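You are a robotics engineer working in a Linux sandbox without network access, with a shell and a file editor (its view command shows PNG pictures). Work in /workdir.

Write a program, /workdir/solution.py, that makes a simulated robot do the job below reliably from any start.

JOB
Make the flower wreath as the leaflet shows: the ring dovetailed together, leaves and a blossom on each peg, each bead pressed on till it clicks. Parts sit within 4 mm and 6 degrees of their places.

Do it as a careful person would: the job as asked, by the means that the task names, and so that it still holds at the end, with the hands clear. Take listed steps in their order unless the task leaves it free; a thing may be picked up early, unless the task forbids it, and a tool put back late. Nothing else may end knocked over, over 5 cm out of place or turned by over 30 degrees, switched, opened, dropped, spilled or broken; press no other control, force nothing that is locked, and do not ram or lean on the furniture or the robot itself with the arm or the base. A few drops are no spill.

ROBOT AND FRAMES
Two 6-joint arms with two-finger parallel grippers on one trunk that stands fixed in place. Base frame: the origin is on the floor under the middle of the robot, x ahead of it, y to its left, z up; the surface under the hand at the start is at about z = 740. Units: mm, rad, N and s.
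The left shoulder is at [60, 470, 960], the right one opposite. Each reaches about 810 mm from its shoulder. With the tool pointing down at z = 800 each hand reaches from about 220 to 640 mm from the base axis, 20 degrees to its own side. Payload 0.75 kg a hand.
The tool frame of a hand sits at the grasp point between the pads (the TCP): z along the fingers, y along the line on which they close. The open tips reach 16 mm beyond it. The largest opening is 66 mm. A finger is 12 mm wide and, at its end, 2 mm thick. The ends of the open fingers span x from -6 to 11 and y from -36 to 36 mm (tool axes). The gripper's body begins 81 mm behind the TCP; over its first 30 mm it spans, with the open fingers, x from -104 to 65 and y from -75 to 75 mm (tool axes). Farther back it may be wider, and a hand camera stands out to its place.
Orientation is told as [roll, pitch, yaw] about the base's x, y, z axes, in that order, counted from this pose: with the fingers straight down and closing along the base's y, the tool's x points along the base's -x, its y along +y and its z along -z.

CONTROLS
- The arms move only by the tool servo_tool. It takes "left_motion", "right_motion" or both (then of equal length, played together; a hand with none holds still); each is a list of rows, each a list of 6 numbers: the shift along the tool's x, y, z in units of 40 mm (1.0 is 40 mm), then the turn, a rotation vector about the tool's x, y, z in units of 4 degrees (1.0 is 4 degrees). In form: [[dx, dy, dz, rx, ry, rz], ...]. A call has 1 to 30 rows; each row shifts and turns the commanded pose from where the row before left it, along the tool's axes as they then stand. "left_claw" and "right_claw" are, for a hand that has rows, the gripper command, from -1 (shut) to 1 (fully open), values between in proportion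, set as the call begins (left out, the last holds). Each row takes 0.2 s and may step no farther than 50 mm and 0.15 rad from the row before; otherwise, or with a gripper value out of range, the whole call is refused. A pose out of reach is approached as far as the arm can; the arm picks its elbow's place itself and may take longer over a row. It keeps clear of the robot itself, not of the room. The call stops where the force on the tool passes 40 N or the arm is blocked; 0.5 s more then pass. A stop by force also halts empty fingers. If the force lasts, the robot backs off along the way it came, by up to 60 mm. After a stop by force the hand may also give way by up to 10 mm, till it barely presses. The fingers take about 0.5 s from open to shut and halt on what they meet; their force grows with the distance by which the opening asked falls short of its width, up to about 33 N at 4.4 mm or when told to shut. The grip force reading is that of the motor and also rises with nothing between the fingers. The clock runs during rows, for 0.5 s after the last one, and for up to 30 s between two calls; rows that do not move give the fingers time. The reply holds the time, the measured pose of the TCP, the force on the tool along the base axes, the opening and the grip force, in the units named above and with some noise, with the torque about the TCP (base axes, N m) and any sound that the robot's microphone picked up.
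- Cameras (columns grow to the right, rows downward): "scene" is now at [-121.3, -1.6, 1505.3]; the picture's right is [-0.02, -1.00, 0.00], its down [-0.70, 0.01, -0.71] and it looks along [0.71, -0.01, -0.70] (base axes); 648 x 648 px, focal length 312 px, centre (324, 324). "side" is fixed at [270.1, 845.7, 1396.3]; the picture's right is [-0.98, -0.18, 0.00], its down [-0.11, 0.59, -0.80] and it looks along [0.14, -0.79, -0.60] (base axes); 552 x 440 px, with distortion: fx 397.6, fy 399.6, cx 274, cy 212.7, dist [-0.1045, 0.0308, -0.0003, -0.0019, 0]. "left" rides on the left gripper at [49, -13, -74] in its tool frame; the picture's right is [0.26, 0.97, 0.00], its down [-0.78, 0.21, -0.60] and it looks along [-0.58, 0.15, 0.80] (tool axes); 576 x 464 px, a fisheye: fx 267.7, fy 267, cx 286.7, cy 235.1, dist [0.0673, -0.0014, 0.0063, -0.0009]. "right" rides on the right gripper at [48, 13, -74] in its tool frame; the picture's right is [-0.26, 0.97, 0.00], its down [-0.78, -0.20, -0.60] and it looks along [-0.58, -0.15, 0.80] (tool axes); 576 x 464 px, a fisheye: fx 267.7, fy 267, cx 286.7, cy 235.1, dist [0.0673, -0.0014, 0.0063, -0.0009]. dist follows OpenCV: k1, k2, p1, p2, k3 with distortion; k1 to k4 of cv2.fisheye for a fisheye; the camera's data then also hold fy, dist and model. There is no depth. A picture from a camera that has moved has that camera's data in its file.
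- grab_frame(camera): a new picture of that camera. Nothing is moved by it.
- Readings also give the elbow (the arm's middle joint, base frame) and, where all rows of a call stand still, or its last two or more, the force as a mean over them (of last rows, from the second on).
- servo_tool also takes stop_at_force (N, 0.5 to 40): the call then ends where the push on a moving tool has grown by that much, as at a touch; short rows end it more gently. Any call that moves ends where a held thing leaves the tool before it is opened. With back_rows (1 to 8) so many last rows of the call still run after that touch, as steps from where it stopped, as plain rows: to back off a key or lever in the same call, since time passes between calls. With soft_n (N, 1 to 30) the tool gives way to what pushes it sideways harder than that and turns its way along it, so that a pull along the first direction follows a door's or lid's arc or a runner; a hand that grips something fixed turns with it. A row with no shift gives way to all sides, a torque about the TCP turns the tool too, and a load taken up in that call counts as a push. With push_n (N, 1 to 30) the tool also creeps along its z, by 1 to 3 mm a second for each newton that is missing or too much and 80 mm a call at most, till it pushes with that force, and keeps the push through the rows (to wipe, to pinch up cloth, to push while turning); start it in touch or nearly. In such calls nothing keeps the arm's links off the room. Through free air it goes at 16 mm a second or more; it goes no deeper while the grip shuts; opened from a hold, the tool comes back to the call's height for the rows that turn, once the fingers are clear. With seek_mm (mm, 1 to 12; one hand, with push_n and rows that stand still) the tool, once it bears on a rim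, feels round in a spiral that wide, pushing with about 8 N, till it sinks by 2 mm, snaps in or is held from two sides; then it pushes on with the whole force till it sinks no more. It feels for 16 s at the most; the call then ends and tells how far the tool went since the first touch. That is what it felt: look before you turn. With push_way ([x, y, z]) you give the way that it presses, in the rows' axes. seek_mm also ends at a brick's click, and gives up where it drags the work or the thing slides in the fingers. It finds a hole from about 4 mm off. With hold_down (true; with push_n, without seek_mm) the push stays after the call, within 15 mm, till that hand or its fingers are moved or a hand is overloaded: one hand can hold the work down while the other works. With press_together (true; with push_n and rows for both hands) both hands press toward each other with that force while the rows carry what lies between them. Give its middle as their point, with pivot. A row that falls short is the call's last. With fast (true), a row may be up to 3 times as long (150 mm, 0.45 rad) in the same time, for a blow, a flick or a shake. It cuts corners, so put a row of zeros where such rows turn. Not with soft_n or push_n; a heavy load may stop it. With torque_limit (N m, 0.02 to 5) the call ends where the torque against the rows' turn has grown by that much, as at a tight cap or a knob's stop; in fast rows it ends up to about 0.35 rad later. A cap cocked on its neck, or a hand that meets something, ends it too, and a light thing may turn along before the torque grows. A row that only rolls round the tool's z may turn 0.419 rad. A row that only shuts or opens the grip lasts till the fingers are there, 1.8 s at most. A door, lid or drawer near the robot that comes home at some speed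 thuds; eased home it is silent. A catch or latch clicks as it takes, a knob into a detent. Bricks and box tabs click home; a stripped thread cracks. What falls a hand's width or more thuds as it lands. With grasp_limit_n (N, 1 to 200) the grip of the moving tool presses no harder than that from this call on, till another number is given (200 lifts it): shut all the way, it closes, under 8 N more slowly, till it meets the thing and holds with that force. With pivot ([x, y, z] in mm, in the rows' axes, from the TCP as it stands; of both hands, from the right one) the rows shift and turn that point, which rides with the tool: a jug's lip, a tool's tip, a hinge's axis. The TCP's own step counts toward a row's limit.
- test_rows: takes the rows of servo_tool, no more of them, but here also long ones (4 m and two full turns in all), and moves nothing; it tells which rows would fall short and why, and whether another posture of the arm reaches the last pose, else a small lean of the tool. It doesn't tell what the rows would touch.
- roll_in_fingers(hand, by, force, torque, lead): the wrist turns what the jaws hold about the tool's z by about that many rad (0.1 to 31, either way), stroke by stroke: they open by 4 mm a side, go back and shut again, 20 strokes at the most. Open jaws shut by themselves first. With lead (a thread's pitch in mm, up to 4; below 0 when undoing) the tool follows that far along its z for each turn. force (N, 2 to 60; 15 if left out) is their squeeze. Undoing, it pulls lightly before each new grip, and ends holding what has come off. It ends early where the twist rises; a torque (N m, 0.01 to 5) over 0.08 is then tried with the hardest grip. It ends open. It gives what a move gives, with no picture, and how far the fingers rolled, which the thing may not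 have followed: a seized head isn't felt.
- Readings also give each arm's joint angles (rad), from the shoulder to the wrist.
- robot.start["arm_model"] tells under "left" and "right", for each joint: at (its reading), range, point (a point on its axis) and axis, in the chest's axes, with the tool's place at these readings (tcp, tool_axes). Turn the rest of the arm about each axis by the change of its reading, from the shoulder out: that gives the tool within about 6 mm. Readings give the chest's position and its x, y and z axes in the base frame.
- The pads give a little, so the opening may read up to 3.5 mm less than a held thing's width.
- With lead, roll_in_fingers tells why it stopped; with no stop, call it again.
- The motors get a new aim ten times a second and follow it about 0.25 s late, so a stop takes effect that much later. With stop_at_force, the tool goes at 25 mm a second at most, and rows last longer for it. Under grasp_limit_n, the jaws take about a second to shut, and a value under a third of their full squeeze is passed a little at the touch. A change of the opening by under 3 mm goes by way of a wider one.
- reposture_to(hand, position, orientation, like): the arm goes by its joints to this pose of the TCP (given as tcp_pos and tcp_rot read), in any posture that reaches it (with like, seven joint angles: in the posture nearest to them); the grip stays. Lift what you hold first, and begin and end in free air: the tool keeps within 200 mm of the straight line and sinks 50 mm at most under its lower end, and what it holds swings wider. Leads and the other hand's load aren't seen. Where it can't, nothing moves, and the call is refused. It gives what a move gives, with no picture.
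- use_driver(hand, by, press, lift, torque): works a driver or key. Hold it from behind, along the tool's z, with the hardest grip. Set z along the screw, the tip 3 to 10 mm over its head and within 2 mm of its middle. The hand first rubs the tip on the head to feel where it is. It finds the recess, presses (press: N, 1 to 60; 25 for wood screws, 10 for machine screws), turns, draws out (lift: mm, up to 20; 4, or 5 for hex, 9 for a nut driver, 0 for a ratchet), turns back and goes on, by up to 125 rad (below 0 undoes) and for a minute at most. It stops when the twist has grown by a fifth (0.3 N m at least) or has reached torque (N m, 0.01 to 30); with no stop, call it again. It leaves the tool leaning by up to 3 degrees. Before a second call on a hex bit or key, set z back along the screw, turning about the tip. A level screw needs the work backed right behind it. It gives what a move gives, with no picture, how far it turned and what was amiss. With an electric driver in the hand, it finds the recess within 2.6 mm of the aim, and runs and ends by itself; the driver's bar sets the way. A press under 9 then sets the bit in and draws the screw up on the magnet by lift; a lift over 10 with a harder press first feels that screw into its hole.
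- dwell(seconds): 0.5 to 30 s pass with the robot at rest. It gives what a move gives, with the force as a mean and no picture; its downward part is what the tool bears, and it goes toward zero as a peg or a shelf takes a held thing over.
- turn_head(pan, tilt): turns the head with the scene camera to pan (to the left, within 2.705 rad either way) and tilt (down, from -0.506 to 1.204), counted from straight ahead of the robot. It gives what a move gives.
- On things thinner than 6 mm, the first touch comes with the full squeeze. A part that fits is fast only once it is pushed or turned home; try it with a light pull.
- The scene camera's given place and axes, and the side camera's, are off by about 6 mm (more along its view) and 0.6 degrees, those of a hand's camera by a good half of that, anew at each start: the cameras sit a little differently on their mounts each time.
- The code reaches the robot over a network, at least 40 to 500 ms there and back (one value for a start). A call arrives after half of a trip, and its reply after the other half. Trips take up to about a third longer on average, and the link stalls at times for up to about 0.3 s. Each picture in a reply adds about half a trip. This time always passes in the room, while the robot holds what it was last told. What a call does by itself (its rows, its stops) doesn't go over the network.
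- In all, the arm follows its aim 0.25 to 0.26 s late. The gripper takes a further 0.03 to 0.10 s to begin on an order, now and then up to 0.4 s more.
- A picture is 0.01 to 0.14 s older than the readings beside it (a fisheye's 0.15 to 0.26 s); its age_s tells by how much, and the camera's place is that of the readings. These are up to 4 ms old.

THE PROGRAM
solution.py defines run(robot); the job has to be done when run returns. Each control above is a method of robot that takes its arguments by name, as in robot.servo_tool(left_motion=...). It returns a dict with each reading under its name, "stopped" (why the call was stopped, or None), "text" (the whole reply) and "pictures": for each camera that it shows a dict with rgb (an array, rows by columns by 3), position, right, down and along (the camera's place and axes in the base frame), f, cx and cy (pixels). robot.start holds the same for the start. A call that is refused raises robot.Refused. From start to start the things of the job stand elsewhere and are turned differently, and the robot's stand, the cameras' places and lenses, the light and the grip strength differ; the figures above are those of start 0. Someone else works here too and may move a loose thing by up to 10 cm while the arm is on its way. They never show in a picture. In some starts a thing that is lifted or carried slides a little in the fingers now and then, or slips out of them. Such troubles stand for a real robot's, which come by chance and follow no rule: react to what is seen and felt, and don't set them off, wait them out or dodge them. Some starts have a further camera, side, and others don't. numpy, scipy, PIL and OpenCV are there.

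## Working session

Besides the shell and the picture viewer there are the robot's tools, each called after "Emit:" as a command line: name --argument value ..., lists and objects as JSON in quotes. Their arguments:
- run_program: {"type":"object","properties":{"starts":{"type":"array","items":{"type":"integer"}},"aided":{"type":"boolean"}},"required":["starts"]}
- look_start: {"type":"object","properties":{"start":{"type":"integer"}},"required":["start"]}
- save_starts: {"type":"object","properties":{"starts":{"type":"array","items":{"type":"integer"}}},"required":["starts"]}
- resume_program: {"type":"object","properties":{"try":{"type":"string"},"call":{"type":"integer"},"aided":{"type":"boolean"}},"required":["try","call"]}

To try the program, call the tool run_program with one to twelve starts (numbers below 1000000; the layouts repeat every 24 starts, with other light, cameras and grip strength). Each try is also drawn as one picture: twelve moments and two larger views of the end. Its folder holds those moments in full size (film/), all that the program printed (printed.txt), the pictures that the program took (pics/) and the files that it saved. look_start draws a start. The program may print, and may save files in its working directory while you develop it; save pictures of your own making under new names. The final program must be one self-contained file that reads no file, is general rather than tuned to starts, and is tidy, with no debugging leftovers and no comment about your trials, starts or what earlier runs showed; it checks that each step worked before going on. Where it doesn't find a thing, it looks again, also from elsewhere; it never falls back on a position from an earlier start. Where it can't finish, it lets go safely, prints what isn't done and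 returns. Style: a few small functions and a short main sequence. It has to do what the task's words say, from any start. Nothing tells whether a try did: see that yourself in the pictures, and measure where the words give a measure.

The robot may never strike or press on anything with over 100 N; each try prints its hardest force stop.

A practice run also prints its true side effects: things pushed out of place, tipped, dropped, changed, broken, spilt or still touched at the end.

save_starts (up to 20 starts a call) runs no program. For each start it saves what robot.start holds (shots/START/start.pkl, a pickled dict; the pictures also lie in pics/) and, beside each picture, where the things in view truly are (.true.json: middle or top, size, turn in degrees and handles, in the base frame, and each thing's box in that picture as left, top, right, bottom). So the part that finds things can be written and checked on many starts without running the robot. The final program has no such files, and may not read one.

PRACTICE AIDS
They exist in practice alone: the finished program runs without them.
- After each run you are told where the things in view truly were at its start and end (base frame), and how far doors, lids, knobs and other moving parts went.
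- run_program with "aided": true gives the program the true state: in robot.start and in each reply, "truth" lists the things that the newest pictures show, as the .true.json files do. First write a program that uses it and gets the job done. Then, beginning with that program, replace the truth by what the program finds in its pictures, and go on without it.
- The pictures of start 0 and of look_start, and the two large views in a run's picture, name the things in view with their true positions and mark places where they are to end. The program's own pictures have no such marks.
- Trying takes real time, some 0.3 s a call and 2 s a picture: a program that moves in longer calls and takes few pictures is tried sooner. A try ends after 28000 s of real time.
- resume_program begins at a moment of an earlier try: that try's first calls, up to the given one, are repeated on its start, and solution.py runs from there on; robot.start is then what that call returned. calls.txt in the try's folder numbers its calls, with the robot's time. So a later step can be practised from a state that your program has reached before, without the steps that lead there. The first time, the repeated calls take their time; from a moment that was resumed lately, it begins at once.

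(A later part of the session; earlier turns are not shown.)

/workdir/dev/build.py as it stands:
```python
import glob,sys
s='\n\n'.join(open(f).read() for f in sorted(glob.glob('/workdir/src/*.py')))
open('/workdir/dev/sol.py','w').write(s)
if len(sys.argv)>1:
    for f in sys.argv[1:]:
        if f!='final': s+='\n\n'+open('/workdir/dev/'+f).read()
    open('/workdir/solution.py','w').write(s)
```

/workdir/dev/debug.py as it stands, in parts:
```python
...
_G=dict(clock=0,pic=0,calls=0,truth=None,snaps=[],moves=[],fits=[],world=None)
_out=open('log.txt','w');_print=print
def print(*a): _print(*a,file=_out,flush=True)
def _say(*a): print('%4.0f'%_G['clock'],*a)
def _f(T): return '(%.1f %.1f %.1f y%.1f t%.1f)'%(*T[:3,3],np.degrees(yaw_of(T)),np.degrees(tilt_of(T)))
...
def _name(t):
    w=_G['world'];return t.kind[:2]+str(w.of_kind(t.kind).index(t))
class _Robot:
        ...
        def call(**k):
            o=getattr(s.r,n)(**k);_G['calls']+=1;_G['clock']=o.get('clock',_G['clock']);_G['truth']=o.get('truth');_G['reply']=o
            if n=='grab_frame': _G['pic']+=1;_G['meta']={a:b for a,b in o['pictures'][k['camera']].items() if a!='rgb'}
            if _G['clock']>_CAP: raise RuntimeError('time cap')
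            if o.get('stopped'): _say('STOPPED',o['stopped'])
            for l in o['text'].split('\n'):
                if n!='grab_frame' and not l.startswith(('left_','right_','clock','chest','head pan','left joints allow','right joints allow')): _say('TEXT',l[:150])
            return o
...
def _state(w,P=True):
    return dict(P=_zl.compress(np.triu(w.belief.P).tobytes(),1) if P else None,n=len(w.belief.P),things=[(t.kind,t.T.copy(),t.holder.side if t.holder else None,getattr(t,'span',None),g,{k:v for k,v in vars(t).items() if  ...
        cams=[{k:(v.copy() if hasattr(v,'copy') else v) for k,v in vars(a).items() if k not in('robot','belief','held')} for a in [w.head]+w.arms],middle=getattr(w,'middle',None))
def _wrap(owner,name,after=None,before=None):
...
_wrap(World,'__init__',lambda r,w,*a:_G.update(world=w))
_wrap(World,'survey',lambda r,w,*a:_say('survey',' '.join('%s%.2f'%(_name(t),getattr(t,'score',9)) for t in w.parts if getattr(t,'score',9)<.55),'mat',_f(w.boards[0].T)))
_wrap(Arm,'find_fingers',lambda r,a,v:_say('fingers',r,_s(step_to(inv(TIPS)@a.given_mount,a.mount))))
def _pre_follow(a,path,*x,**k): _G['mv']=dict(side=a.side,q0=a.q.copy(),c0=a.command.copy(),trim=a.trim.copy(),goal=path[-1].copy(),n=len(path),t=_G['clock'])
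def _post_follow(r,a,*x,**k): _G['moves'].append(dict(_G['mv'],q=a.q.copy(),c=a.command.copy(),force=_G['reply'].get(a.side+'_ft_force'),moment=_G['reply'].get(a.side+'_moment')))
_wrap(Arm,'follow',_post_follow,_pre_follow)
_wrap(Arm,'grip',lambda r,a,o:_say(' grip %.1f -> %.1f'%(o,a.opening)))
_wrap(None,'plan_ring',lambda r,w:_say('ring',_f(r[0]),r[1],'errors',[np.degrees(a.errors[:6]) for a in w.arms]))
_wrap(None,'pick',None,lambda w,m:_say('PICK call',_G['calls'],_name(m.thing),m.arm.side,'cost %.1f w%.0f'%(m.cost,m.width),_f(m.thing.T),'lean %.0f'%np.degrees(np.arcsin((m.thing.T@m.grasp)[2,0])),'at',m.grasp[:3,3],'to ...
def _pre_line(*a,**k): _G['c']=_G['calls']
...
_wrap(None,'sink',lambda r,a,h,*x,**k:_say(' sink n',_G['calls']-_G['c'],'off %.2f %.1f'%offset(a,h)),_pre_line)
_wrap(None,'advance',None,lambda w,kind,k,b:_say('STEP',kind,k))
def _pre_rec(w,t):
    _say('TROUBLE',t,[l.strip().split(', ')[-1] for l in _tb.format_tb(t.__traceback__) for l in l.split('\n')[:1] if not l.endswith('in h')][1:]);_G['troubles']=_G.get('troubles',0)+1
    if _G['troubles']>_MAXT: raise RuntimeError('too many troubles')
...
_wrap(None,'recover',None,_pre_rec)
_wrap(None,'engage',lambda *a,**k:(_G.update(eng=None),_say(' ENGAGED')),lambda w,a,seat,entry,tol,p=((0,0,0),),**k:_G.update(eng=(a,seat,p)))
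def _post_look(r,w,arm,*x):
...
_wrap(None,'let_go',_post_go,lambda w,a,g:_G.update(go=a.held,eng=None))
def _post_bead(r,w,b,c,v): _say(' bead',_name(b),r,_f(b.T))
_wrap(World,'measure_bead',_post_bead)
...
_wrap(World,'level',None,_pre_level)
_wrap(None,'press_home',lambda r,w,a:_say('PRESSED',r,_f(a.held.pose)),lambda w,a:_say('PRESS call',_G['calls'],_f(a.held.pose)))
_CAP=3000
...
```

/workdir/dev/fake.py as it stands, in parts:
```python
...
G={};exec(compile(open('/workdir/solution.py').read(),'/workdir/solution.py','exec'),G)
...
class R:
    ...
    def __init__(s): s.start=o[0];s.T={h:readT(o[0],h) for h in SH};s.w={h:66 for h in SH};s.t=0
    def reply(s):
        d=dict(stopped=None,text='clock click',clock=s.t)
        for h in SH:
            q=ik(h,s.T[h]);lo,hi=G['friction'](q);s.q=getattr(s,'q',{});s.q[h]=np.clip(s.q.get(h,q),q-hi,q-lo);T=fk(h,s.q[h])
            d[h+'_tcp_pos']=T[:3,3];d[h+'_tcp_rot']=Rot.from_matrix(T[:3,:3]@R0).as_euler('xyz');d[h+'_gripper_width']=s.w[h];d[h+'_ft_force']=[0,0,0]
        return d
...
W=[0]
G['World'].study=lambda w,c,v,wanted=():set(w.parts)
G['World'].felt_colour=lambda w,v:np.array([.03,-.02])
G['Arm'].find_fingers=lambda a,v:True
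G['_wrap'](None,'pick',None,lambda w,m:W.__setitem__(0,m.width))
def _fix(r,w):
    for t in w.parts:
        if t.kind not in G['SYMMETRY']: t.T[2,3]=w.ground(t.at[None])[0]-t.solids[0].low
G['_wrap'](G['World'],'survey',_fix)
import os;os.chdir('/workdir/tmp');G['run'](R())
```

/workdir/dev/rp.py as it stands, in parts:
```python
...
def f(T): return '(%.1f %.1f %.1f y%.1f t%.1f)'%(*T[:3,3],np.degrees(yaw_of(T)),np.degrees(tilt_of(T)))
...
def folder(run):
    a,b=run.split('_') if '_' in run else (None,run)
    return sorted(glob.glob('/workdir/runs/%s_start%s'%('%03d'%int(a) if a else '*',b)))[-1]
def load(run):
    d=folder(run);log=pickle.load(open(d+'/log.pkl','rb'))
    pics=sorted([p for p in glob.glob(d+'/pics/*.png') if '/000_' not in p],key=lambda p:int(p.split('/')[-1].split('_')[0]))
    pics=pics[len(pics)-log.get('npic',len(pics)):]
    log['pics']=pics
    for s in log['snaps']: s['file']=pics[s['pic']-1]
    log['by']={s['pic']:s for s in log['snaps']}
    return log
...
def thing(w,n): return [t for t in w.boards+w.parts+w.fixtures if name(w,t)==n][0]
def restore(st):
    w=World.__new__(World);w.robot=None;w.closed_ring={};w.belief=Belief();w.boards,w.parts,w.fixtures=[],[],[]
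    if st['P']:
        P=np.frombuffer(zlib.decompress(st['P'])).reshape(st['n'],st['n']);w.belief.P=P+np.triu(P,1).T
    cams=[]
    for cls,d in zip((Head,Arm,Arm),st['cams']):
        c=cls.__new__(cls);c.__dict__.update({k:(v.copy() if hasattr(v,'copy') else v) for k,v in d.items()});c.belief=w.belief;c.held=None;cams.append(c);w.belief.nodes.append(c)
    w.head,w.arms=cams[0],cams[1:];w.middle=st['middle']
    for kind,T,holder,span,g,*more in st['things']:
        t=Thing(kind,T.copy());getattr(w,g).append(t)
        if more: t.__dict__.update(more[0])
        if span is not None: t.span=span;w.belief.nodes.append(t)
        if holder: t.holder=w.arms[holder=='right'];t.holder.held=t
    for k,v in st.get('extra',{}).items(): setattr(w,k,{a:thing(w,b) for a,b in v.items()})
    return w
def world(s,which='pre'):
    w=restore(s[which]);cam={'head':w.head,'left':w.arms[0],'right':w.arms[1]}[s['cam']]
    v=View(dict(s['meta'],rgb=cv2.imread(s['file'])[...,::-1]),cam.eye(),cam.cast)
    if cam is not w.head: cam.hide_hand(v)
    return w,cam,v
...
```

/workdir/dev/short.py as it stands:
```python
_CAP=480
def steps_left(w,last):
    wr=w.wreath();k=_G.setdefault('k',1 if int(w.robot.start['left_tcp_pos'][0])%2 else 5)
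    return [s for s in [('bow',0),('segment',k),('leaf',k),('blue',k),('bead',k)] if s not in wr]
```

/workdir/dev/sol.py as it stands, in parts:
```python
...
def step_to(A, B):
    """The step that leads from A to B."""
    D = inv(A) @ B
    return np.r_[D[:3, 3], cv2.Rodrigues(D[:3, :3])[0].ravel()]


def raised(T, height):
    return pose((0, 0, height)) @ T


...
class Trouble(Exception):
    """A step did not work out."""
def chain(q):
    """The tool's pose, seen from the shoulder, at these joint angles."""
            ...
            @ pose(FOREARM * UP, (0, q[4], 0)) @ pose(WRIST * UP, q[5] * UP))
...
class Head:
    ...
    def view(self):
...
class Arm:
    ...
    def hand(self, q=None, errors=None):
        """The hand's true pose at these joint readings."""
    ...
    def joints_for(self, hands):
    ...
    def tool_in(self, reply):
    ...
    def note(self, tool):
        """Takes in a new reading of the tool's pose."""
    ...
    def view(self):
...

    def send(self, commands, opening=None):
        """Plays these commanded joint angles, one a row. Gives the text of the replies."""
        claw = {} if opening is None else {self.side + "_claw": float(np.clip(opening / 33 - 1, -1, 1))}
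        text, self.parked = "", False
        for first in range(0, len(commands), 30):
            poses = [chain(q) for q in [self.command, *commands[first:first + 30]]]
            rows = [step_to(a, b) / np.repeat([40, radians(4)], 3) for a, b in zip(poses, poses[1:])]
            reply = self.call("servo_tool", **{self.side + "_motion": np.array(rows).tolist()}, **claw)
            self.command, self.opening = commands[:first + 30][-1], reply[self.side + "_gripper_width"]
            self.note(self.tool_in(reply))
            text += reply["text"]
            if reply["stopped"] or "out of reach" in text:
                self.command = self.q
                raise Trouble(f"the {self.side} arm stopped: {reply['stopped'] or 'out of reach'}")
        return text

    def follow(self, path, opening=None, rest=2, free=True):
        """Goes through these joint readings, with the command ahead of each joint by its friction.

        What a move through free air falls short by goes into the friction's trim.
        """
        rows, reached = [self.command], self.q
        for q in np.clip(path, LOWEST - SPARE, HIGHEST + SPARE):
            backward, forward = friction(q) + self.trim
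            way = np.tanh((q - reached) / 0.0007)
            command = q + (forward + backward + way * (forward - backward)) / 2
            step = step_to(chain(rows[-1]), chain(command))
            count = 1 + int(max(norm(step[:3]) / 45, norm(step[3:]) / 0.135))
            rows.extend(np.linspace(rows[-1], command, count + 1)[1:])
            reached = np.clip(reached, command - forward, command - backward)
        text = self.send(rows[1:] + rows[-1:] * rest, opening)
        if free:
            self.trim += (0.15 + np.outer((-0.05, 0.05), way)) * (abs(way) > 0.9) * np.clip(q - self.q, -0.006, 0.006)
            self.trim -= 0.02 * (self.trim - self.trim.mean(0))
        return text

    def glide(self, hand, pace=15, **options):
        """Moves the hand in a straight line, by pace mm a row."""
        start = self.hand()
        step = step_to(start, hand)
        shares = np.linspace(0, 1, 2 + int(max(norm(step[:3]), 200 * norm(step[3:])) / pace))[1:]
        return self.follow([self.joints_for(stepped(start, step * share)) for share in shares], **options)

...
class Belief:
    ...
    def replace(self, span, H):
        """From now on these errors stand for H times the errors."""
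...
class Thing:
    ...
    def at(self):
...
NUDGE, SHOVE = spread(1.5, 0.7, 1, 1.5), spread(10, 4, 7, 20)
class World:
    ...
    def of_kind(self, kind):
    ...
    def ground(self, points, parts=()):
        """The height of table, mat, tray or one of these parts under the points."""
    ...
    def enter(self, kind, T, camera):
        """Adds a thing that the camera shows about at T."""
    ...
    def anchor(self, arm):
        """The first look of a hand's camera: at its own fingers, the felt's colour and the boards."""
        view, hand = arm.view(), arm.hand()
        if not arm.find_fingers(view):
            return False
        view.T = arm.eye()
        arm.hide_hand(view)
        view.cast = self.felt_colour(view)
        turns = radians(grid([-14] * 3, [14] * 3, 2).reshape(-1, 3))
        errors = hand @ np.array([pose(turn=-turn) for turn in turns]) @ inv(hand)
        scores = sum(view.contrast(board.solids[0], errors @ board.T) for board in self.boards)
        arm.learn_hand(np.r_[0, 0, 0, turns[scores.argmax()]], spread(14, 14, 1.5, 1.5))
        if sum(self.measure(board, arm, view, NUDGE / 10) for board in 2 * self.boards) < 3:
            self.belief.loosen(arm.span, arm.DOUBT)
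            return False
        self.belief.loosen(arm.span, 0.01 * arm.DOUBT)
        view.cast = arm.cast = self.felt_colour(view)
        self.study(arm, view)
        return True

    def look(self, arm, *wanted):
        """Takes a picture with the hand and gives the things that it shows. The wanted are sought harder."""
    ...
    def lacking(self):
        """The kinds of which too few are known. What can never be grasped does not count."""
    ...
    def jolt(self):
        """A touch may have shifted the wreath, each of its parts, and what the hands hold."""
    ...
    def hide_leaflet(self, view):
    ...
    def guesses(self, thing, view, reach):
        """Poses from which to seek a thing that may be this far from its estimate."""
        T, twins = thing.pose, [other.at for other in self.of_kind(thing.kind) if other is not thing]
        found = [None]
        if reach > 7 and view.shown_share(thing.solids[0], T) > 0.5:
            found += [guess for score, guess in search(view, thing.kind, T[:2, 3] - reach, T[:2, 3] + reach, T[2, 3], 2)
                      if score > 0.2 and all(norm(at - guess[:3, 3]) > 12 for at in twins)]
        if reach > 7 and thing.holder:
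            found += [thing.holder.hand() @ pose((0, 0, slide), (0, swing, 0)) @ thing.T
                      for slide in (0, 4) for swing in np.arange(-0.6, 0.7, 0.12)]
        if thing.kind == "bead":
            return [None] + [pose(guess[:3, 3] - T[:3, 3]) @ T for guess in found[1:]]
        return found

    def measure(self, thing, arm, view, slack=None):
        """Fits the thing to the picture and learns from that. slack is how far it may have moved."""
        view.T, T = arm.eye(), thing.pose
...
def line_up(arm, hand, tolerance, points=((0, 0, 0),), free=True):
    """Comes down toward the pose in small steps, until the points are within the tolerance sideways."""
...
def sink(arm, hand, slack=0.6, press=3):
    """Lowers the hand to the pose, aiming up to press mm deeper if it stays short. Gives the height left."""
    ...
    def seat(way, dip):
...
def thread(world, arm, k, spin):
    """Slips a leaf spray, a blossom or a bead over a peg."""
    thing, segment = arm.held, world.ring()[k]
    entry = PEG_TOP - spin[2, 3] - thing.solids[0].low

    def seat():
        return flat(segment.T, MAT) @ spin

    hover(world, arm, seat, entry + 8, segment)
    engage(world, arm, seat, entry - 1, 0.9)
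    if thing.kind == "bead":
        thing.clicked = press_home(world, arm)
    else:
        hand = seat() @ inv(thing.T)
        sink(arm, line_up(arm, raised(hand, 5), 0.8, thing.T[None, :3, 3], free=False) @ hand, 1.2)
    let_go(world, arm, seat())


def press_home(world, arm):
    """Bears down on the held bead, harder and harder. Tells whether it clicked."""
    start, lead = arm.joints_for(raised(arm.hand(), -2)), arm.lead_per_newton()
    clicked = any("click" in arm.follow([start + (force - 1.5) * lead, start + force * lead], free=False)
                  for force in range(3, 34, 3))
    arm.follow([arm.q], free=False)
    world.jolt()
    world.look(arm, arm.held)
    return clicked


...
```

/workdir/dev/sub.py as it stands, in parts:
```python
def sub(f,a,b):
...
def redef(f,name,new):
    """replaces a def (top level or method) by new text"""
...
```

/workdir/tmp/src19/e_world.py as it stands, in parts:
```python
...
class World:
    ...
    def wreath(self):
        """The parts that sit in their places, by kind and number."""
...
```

```bash
cd /workdir && cat > dev/e1.py <<'E'
from sub import *
sub('e','self.measure(board, arm, view, NUDGE / 10)','self.measure(board, arm, view, NUDGE / 100)')
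D='dev/debug.py'
sub(D,"middle=getattr(w,'middle',None))","middle=getattr(w,'middle',None),extra=dict(wreath={k:_name(t) for k,t in w.wreath.items()}))")
sub(D,"    w=_G['world'];return t.kind[:2]+str(w.of_kind(t.kind).index(t))","    w=_G['world'];return t.kind[:2]+str((w.of_kind(t.kind)+[t]).index(t))")
sub(D,"{k:v for k,v in vars(t).items()","{k:(v.copy() if k=='misfits' else v) for k,v in vars(t).items()")
sub(D,"""_say('survey',' '.join('%s%.2f'%(_name(t),getattr(t,'score',9)) for t in w.parts if getattr(t,'score',9)<.55),'mat',_f(w.boards[0].T)))""","""_say('survey',r and _f(w.boards[0].T)))
_wrap(World,'discover',lambda r,w,*a:r and _G.get('planned') and _say('NEW',*[_name(t)+_f(t.T) for t in r]))
_wrap(None,'gather',lambda r,w,*a:_say('gathered, lacking',w.lacking()),lambda w,*a:_say('GATHER',w.lacking()))
_wrap(None,'strike_off',None,lambda w,t:_say('STRIKE',_name(t),_f(t.T)))
_wrap(World,'unsettle',None,lambda w,t,c:t in w.parts and (c[0,0]>50 or t in w.wreath.values()) and _say('  unsettle',_name(t),'%.0f'%c[0,0]**.5))""")
sub(D,"lambda r,w:_say('ring',","lambda r,w:_G.update(planned=1) or _say('ring',")
import re
s=open('/workdir/'+D).read()
a=s.index('def _pre_rec');b=s.index("_wrap(None,'engage'")
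s=s[:a]+'''_MAXT=6
def _trouble(s,t):
    Exception.__init__(s,t);_say('TROUBLE',t[:110],[f.name for f in _tb.extract_stack() if f.name not in('h','run','attempt','<module>','_trouble','main')][-5:]);_G['troubles']=_G.get('troubles',0)+1;_G['eng']=None
    if _G['troubles']>_MAXT: raise RuntimeError('too many troubles')
Trouble.__init__=_trouble
'''+s[b:]
s=s.replace("def print(*a): _print(*a,file=_out,flush=True)","def print(*a): str(a[0]).startswith('Mishap') or _print(*a,file=_out,flush=True)")
s=s.replace("_wrap(None,'pick',None,","_wrap(None,'grasp',None,")
s=s.replace("def _post_bead(r,w,b,c,v): _say(' bead',_name(b),r,_f(b.T))","def _post_bead(r,w,b,c,v): _G.get('planned') and _say(' bead',_name(b),r,_f(b.T),*['%.2f'%(m[0]-m[1:].min()) for m in b.misfits])")
s=s.replace("""_wrap(None,'press_home',lambda r,w,a:_say('PRESSED',r,_f(a.held.pose)),lambda w,a:_say(""","""_wrap(None,'press_home',lambda r,w,a:_G.update(press=None) or _say('PRESSED',r,_f(a.held.pose)),lambda w,a:_G.update(press=a.hand()) or _say(""")
s=s.replace("def _post_follow(r,a,*x,**k): _G","def _post_follow(r,a,*x,**k):\n    if _G.get('press') is not None: _say('  press',a.hand()[:3,3]-_G['press'][:3,3],np.degrees(step_to(_G['press'],a.hand())[3:]),'F',_G['reply'].get(a.side+'_ft_force'),'w',a.opening)\n    _G")
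s=s.replace("_wrap(None,'advance',None,lambda w,kind,k,b:_say('STEP',kind,k))","_wrap(None,'advance',None,lambda w,kind,k,b:_G.get('step')!=(kind,k) and (_G.update(step=(kind,k)) or _say('STEP',kind,k)))")
open('/workdir/'+D,'w').write(s)
sub('dev/rp.py',"w.closed_ring={};","w.wreath={};w.lost=set();")
s=open('/workdir/dev/fake.py').read()
a=s.index("G['World'].study=")
s=s[:a]+'''G['World'].study=lambda w,c,v,wanted=():set(w.parts)
def _anchor(w,arm):
    if not w.parts:
        v=w.head.view();w.hide_leaflet(v)
        for kind,n in G['SETS'].items():
            for sc,T in G['search'](v,kind,*G['PARTS_AREA'],G['RESTING'][kind],n):
                t=w.enter(kind,T,w.head)
                if t.kind not in G['SYMMETRY']: t.T[2,3]=w.ground(t.at[None])[0]-t.solids[0].low
    return True
G['World'].anchor=_anchor
G['_wrap'](None,'grasp',None,lambda w,m:W.__setitem__(0,m.width))
import os;os.chdir('/workdir/tmp');G['run'](R())
'''
open('/workdir/dev/fake.py','w').write(s)
open('/workdir/dev/short.py','w').write('''_CAP=640
_steps=steps_left
def steps_left(w,last=5):
    n=int(w.robot.start['left_tcp_pos'][0]);k=1 if n//2%2 else 5
    if n%2: return _steps(w,last)
    return [s for s in [('bow',0),('segment',k),('leaf',k),('blue',k),('bead',k),('segment',6-k),('bead',6-k)] if s not in w.wreath]
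''')
E
python3 dev/e1.py && python3 dev/build.py debug.py && for n in 0 3; do python3 dev/fake.py $n; grep -v "look#\|line_up\|sink n\|grip \| rel \|level\|ENGAGED" log.txt | cut -c1-140 | tail -8; grep -c PICK log.txt; done; python3 - <<'E'
import pickle
print([(n,int(pickle.load(open(f'/workdir/shots/{n}/start.pkl','rb'))['left_tcp_pos'][0])%2) for n in range(24)])
E
```

```text
 943 STEP bead 5
 947 PICK call 624 be1 right cost 0.7 w16 (568.2 -378.0 757.2 y-60.0 t0.0) lean 11 at [ 0.  0. -2.] to (491.4 -170.6 770.0 y-150.0 t0.0)
 981 PRESS call 644 (491.5 -170.5 775.9 y-150.0 t0.0)
 983   press [-2.6 -2.1 -5.9] [-0.6 -0.4 -0.1] F [0, 0, 0] w 14
 984   press [-2.6 -2.1 -5.9] [-0.6 -0.4 -0.1] F [0, 0, 0] w 14
 984 PRESSED True (489.0 -172.5 770.0 y-150.0 t0.7)
 988 PUT be1 (489.0 -172.5 770.0 y-150.0 t0.7) 5[3.1 0.5 0.0|0.1 -0.7 -0.0]
 996 END calls 654 pics 161 cpu 18
24
 994 STEP bead 5
1007 PICK call 626 be3 left cost 3.8 w16 (331.0 493.5 747.0 y-0.0 t0.0) lean 37 at [ 0.  0. -1.] to (530.3 -39.5 770.0 y150.0 t0.0)
1034 PRESS call 645 (530.3 -39.5 775.6 y150.0 t0.0)
1035   press [ -2.5   3.8 -10.4] [ 0.5 -1.1  0.2] F [0, 0, 0] w 14
1036   press [ -2.5   3.8 -10.4] [ 0.5 -1.1  0.2] F [0, 0, 0] w 14
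1036 PRESSED True (527.7 -35.7 765.1 y150.1 t1.2)
1041 PUT be3 (527.7 -35.7 765.1 y150.1 t1.2) 5[4.1 -2.0 -4.9|-0.5 -1.1 0.1]
1051 END calls 656 pics 159 cpu 15
24
[(0, 1), (1, 1), (2, 1), (3, 0), (4, 0), (5, 0), (6, 0), (7, 1), (8, 1), (9, 0), (10, 0), (11, 0), (12, 0), (13, 1), (14, 0), (15, 1), (16, 1), (17, 0), (18, 0), (19, 0), (20, 0), (21, 1), (22, 1), (23, 0)]
```

```bash
cd /workdir && cat > dev/e1.py <<'E'
from sub import *
sub('g','''    if thing.kind == "bead":
        thing.clicked = press_home(world, arm)
    else:
        hand = seat() @ inv(thing.T)
        sink(arm, line_up(arm, raised(hand, 5), 0.8, thing.T[None, :3, 3], free=False) @ hand, 1.2)
''','''    hand = seat() @ inv(thing.T)
    if thing.kind == "bead":
        sink(arm, hand, press=0)
        thing.clicked = press_home(world, arm)
    else:
        sink(arm, line_up(arm, raised(hand, 5), 0.8, thing.T[None, :3, 3], free=False) @ hand, 1.2)
''')
sub('g','''    clicked = any("click" in arm.follow([start + (force - 1.5) * lead, start + force * lead], free=False)
                  for force in range(3, 34, 3))
    arm.follow([arm.q], free=False)
    world.jolt()
    world.look(arm, arm.held)
    return clicked''','''    for force in range(3, 34, 3):
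        if not arm.held.clicked:
            arm.follow([start + (force - 1.5) * lead, start + force * lead], free=False)
    arm.follow([arm.q], free=False)
    world.jolt()
    world.look(arm, arm.held)''')
sub('g','harder and harder. Tells whether it clicked.','harder and harder, until it clicks.')
sub('g','thing.clicked = press_home(world, arm)','press_home(world, arm)')
redef('d','send','''
    def send(self, commands, opening=None):
        """Plays these commanded joint angles, one a row, and listens for the click of a held bead."""
        claw = {} if opening is None else {self.side + "_claw": float(np.clip(opening / 33 - 1, -1, 1))}
        self.parked = False
        for first in range(0, len(commands), 30):
            poses = [chain(q) for q in [self.command, *commands[first:first + 30]]]
            rows = [step_to(a, b) / np.repeat([40, radians(4)], 3) for a, b in zip(poses, poses[1:])]
            reply = self.call("servo_tool", **{self.side + "_motion": np.array(rows).tolist()}, **claw)
            self.command, self.opening = commands[:first + 30][-1], reply[self.side + "_gripper_width"]
            self.note(self.tool_in(reply))
            if self.held and self.held.kind == "bead" and "click" in reply["text"]:
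                self.held.clicked = True
            if reply["stopped"] or "out of reach" in reply["text"]:
                self.command = self.q
                raise Trouble(f"the {self.side} arm stopped: {reply['stopped'] or 'out of reach'}")
''')
sub('d','        text = self.send(rows[1:]','        self.send(rows[1:]')
sub('d','''            self.trim -= 0.02 * (self.trim - self.trim.mean(0))
        return text
''','''            self.trim -= 0.02 * (self.trim - self.trim.mean(0))
''')
sub('d','        return self.follow([self.joints_for(stepped','        self.follow([self.joints_for(stepped')
sub('dev/debug.py',"_say('PRESSED',r,","_say('PRESSED',a.held.clicked,")
sub('dev/fake.py',"text='clock click'","text='clock'+' click'*(G['_G'].get('press') is not None)")
E
python3 dev/e1.py && python3 dev/build.py debug.py short.py && python3 dev/fake.py 3; grep -v "look#\|line_up\|sink n\|grip \| rel \|level\|ENGAGED" log.txt | cut -c1-140 | tail -8
```

```text
 428 STEP bead 5
 443 PICK call 242 be2 left cost 4.1 w16 (385.0 478.5 747.0 y0.0 t0.0) lean 37 at [ 0.  0. -1.] to (530.2 -39.5 770.0 y60.0 t0.0)
 480 PRESS call 263 (530.2 -39.5 770.1 y60.0 t0.0)
 482   press [ -2.6   3.8 -10.4] [ 0.5 -1.1  0.2] F [0, 0, 0] w 14
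 483   press [ -2.6   3.8 -10.4] [ 0.5 -1.1  0.2] F [0, 0, 0] w 14
 483 PRESSED True (527.7 -35.7 759.7 y60.1 t1.2)
 487 PUT be2 (527.7 -35.7 759.7 y60.1 t1.2) 5[2.0 4.1 -10.3|1.1 -0.5 0.1]
 498 END calls 274 pics 64 cpu 11
```

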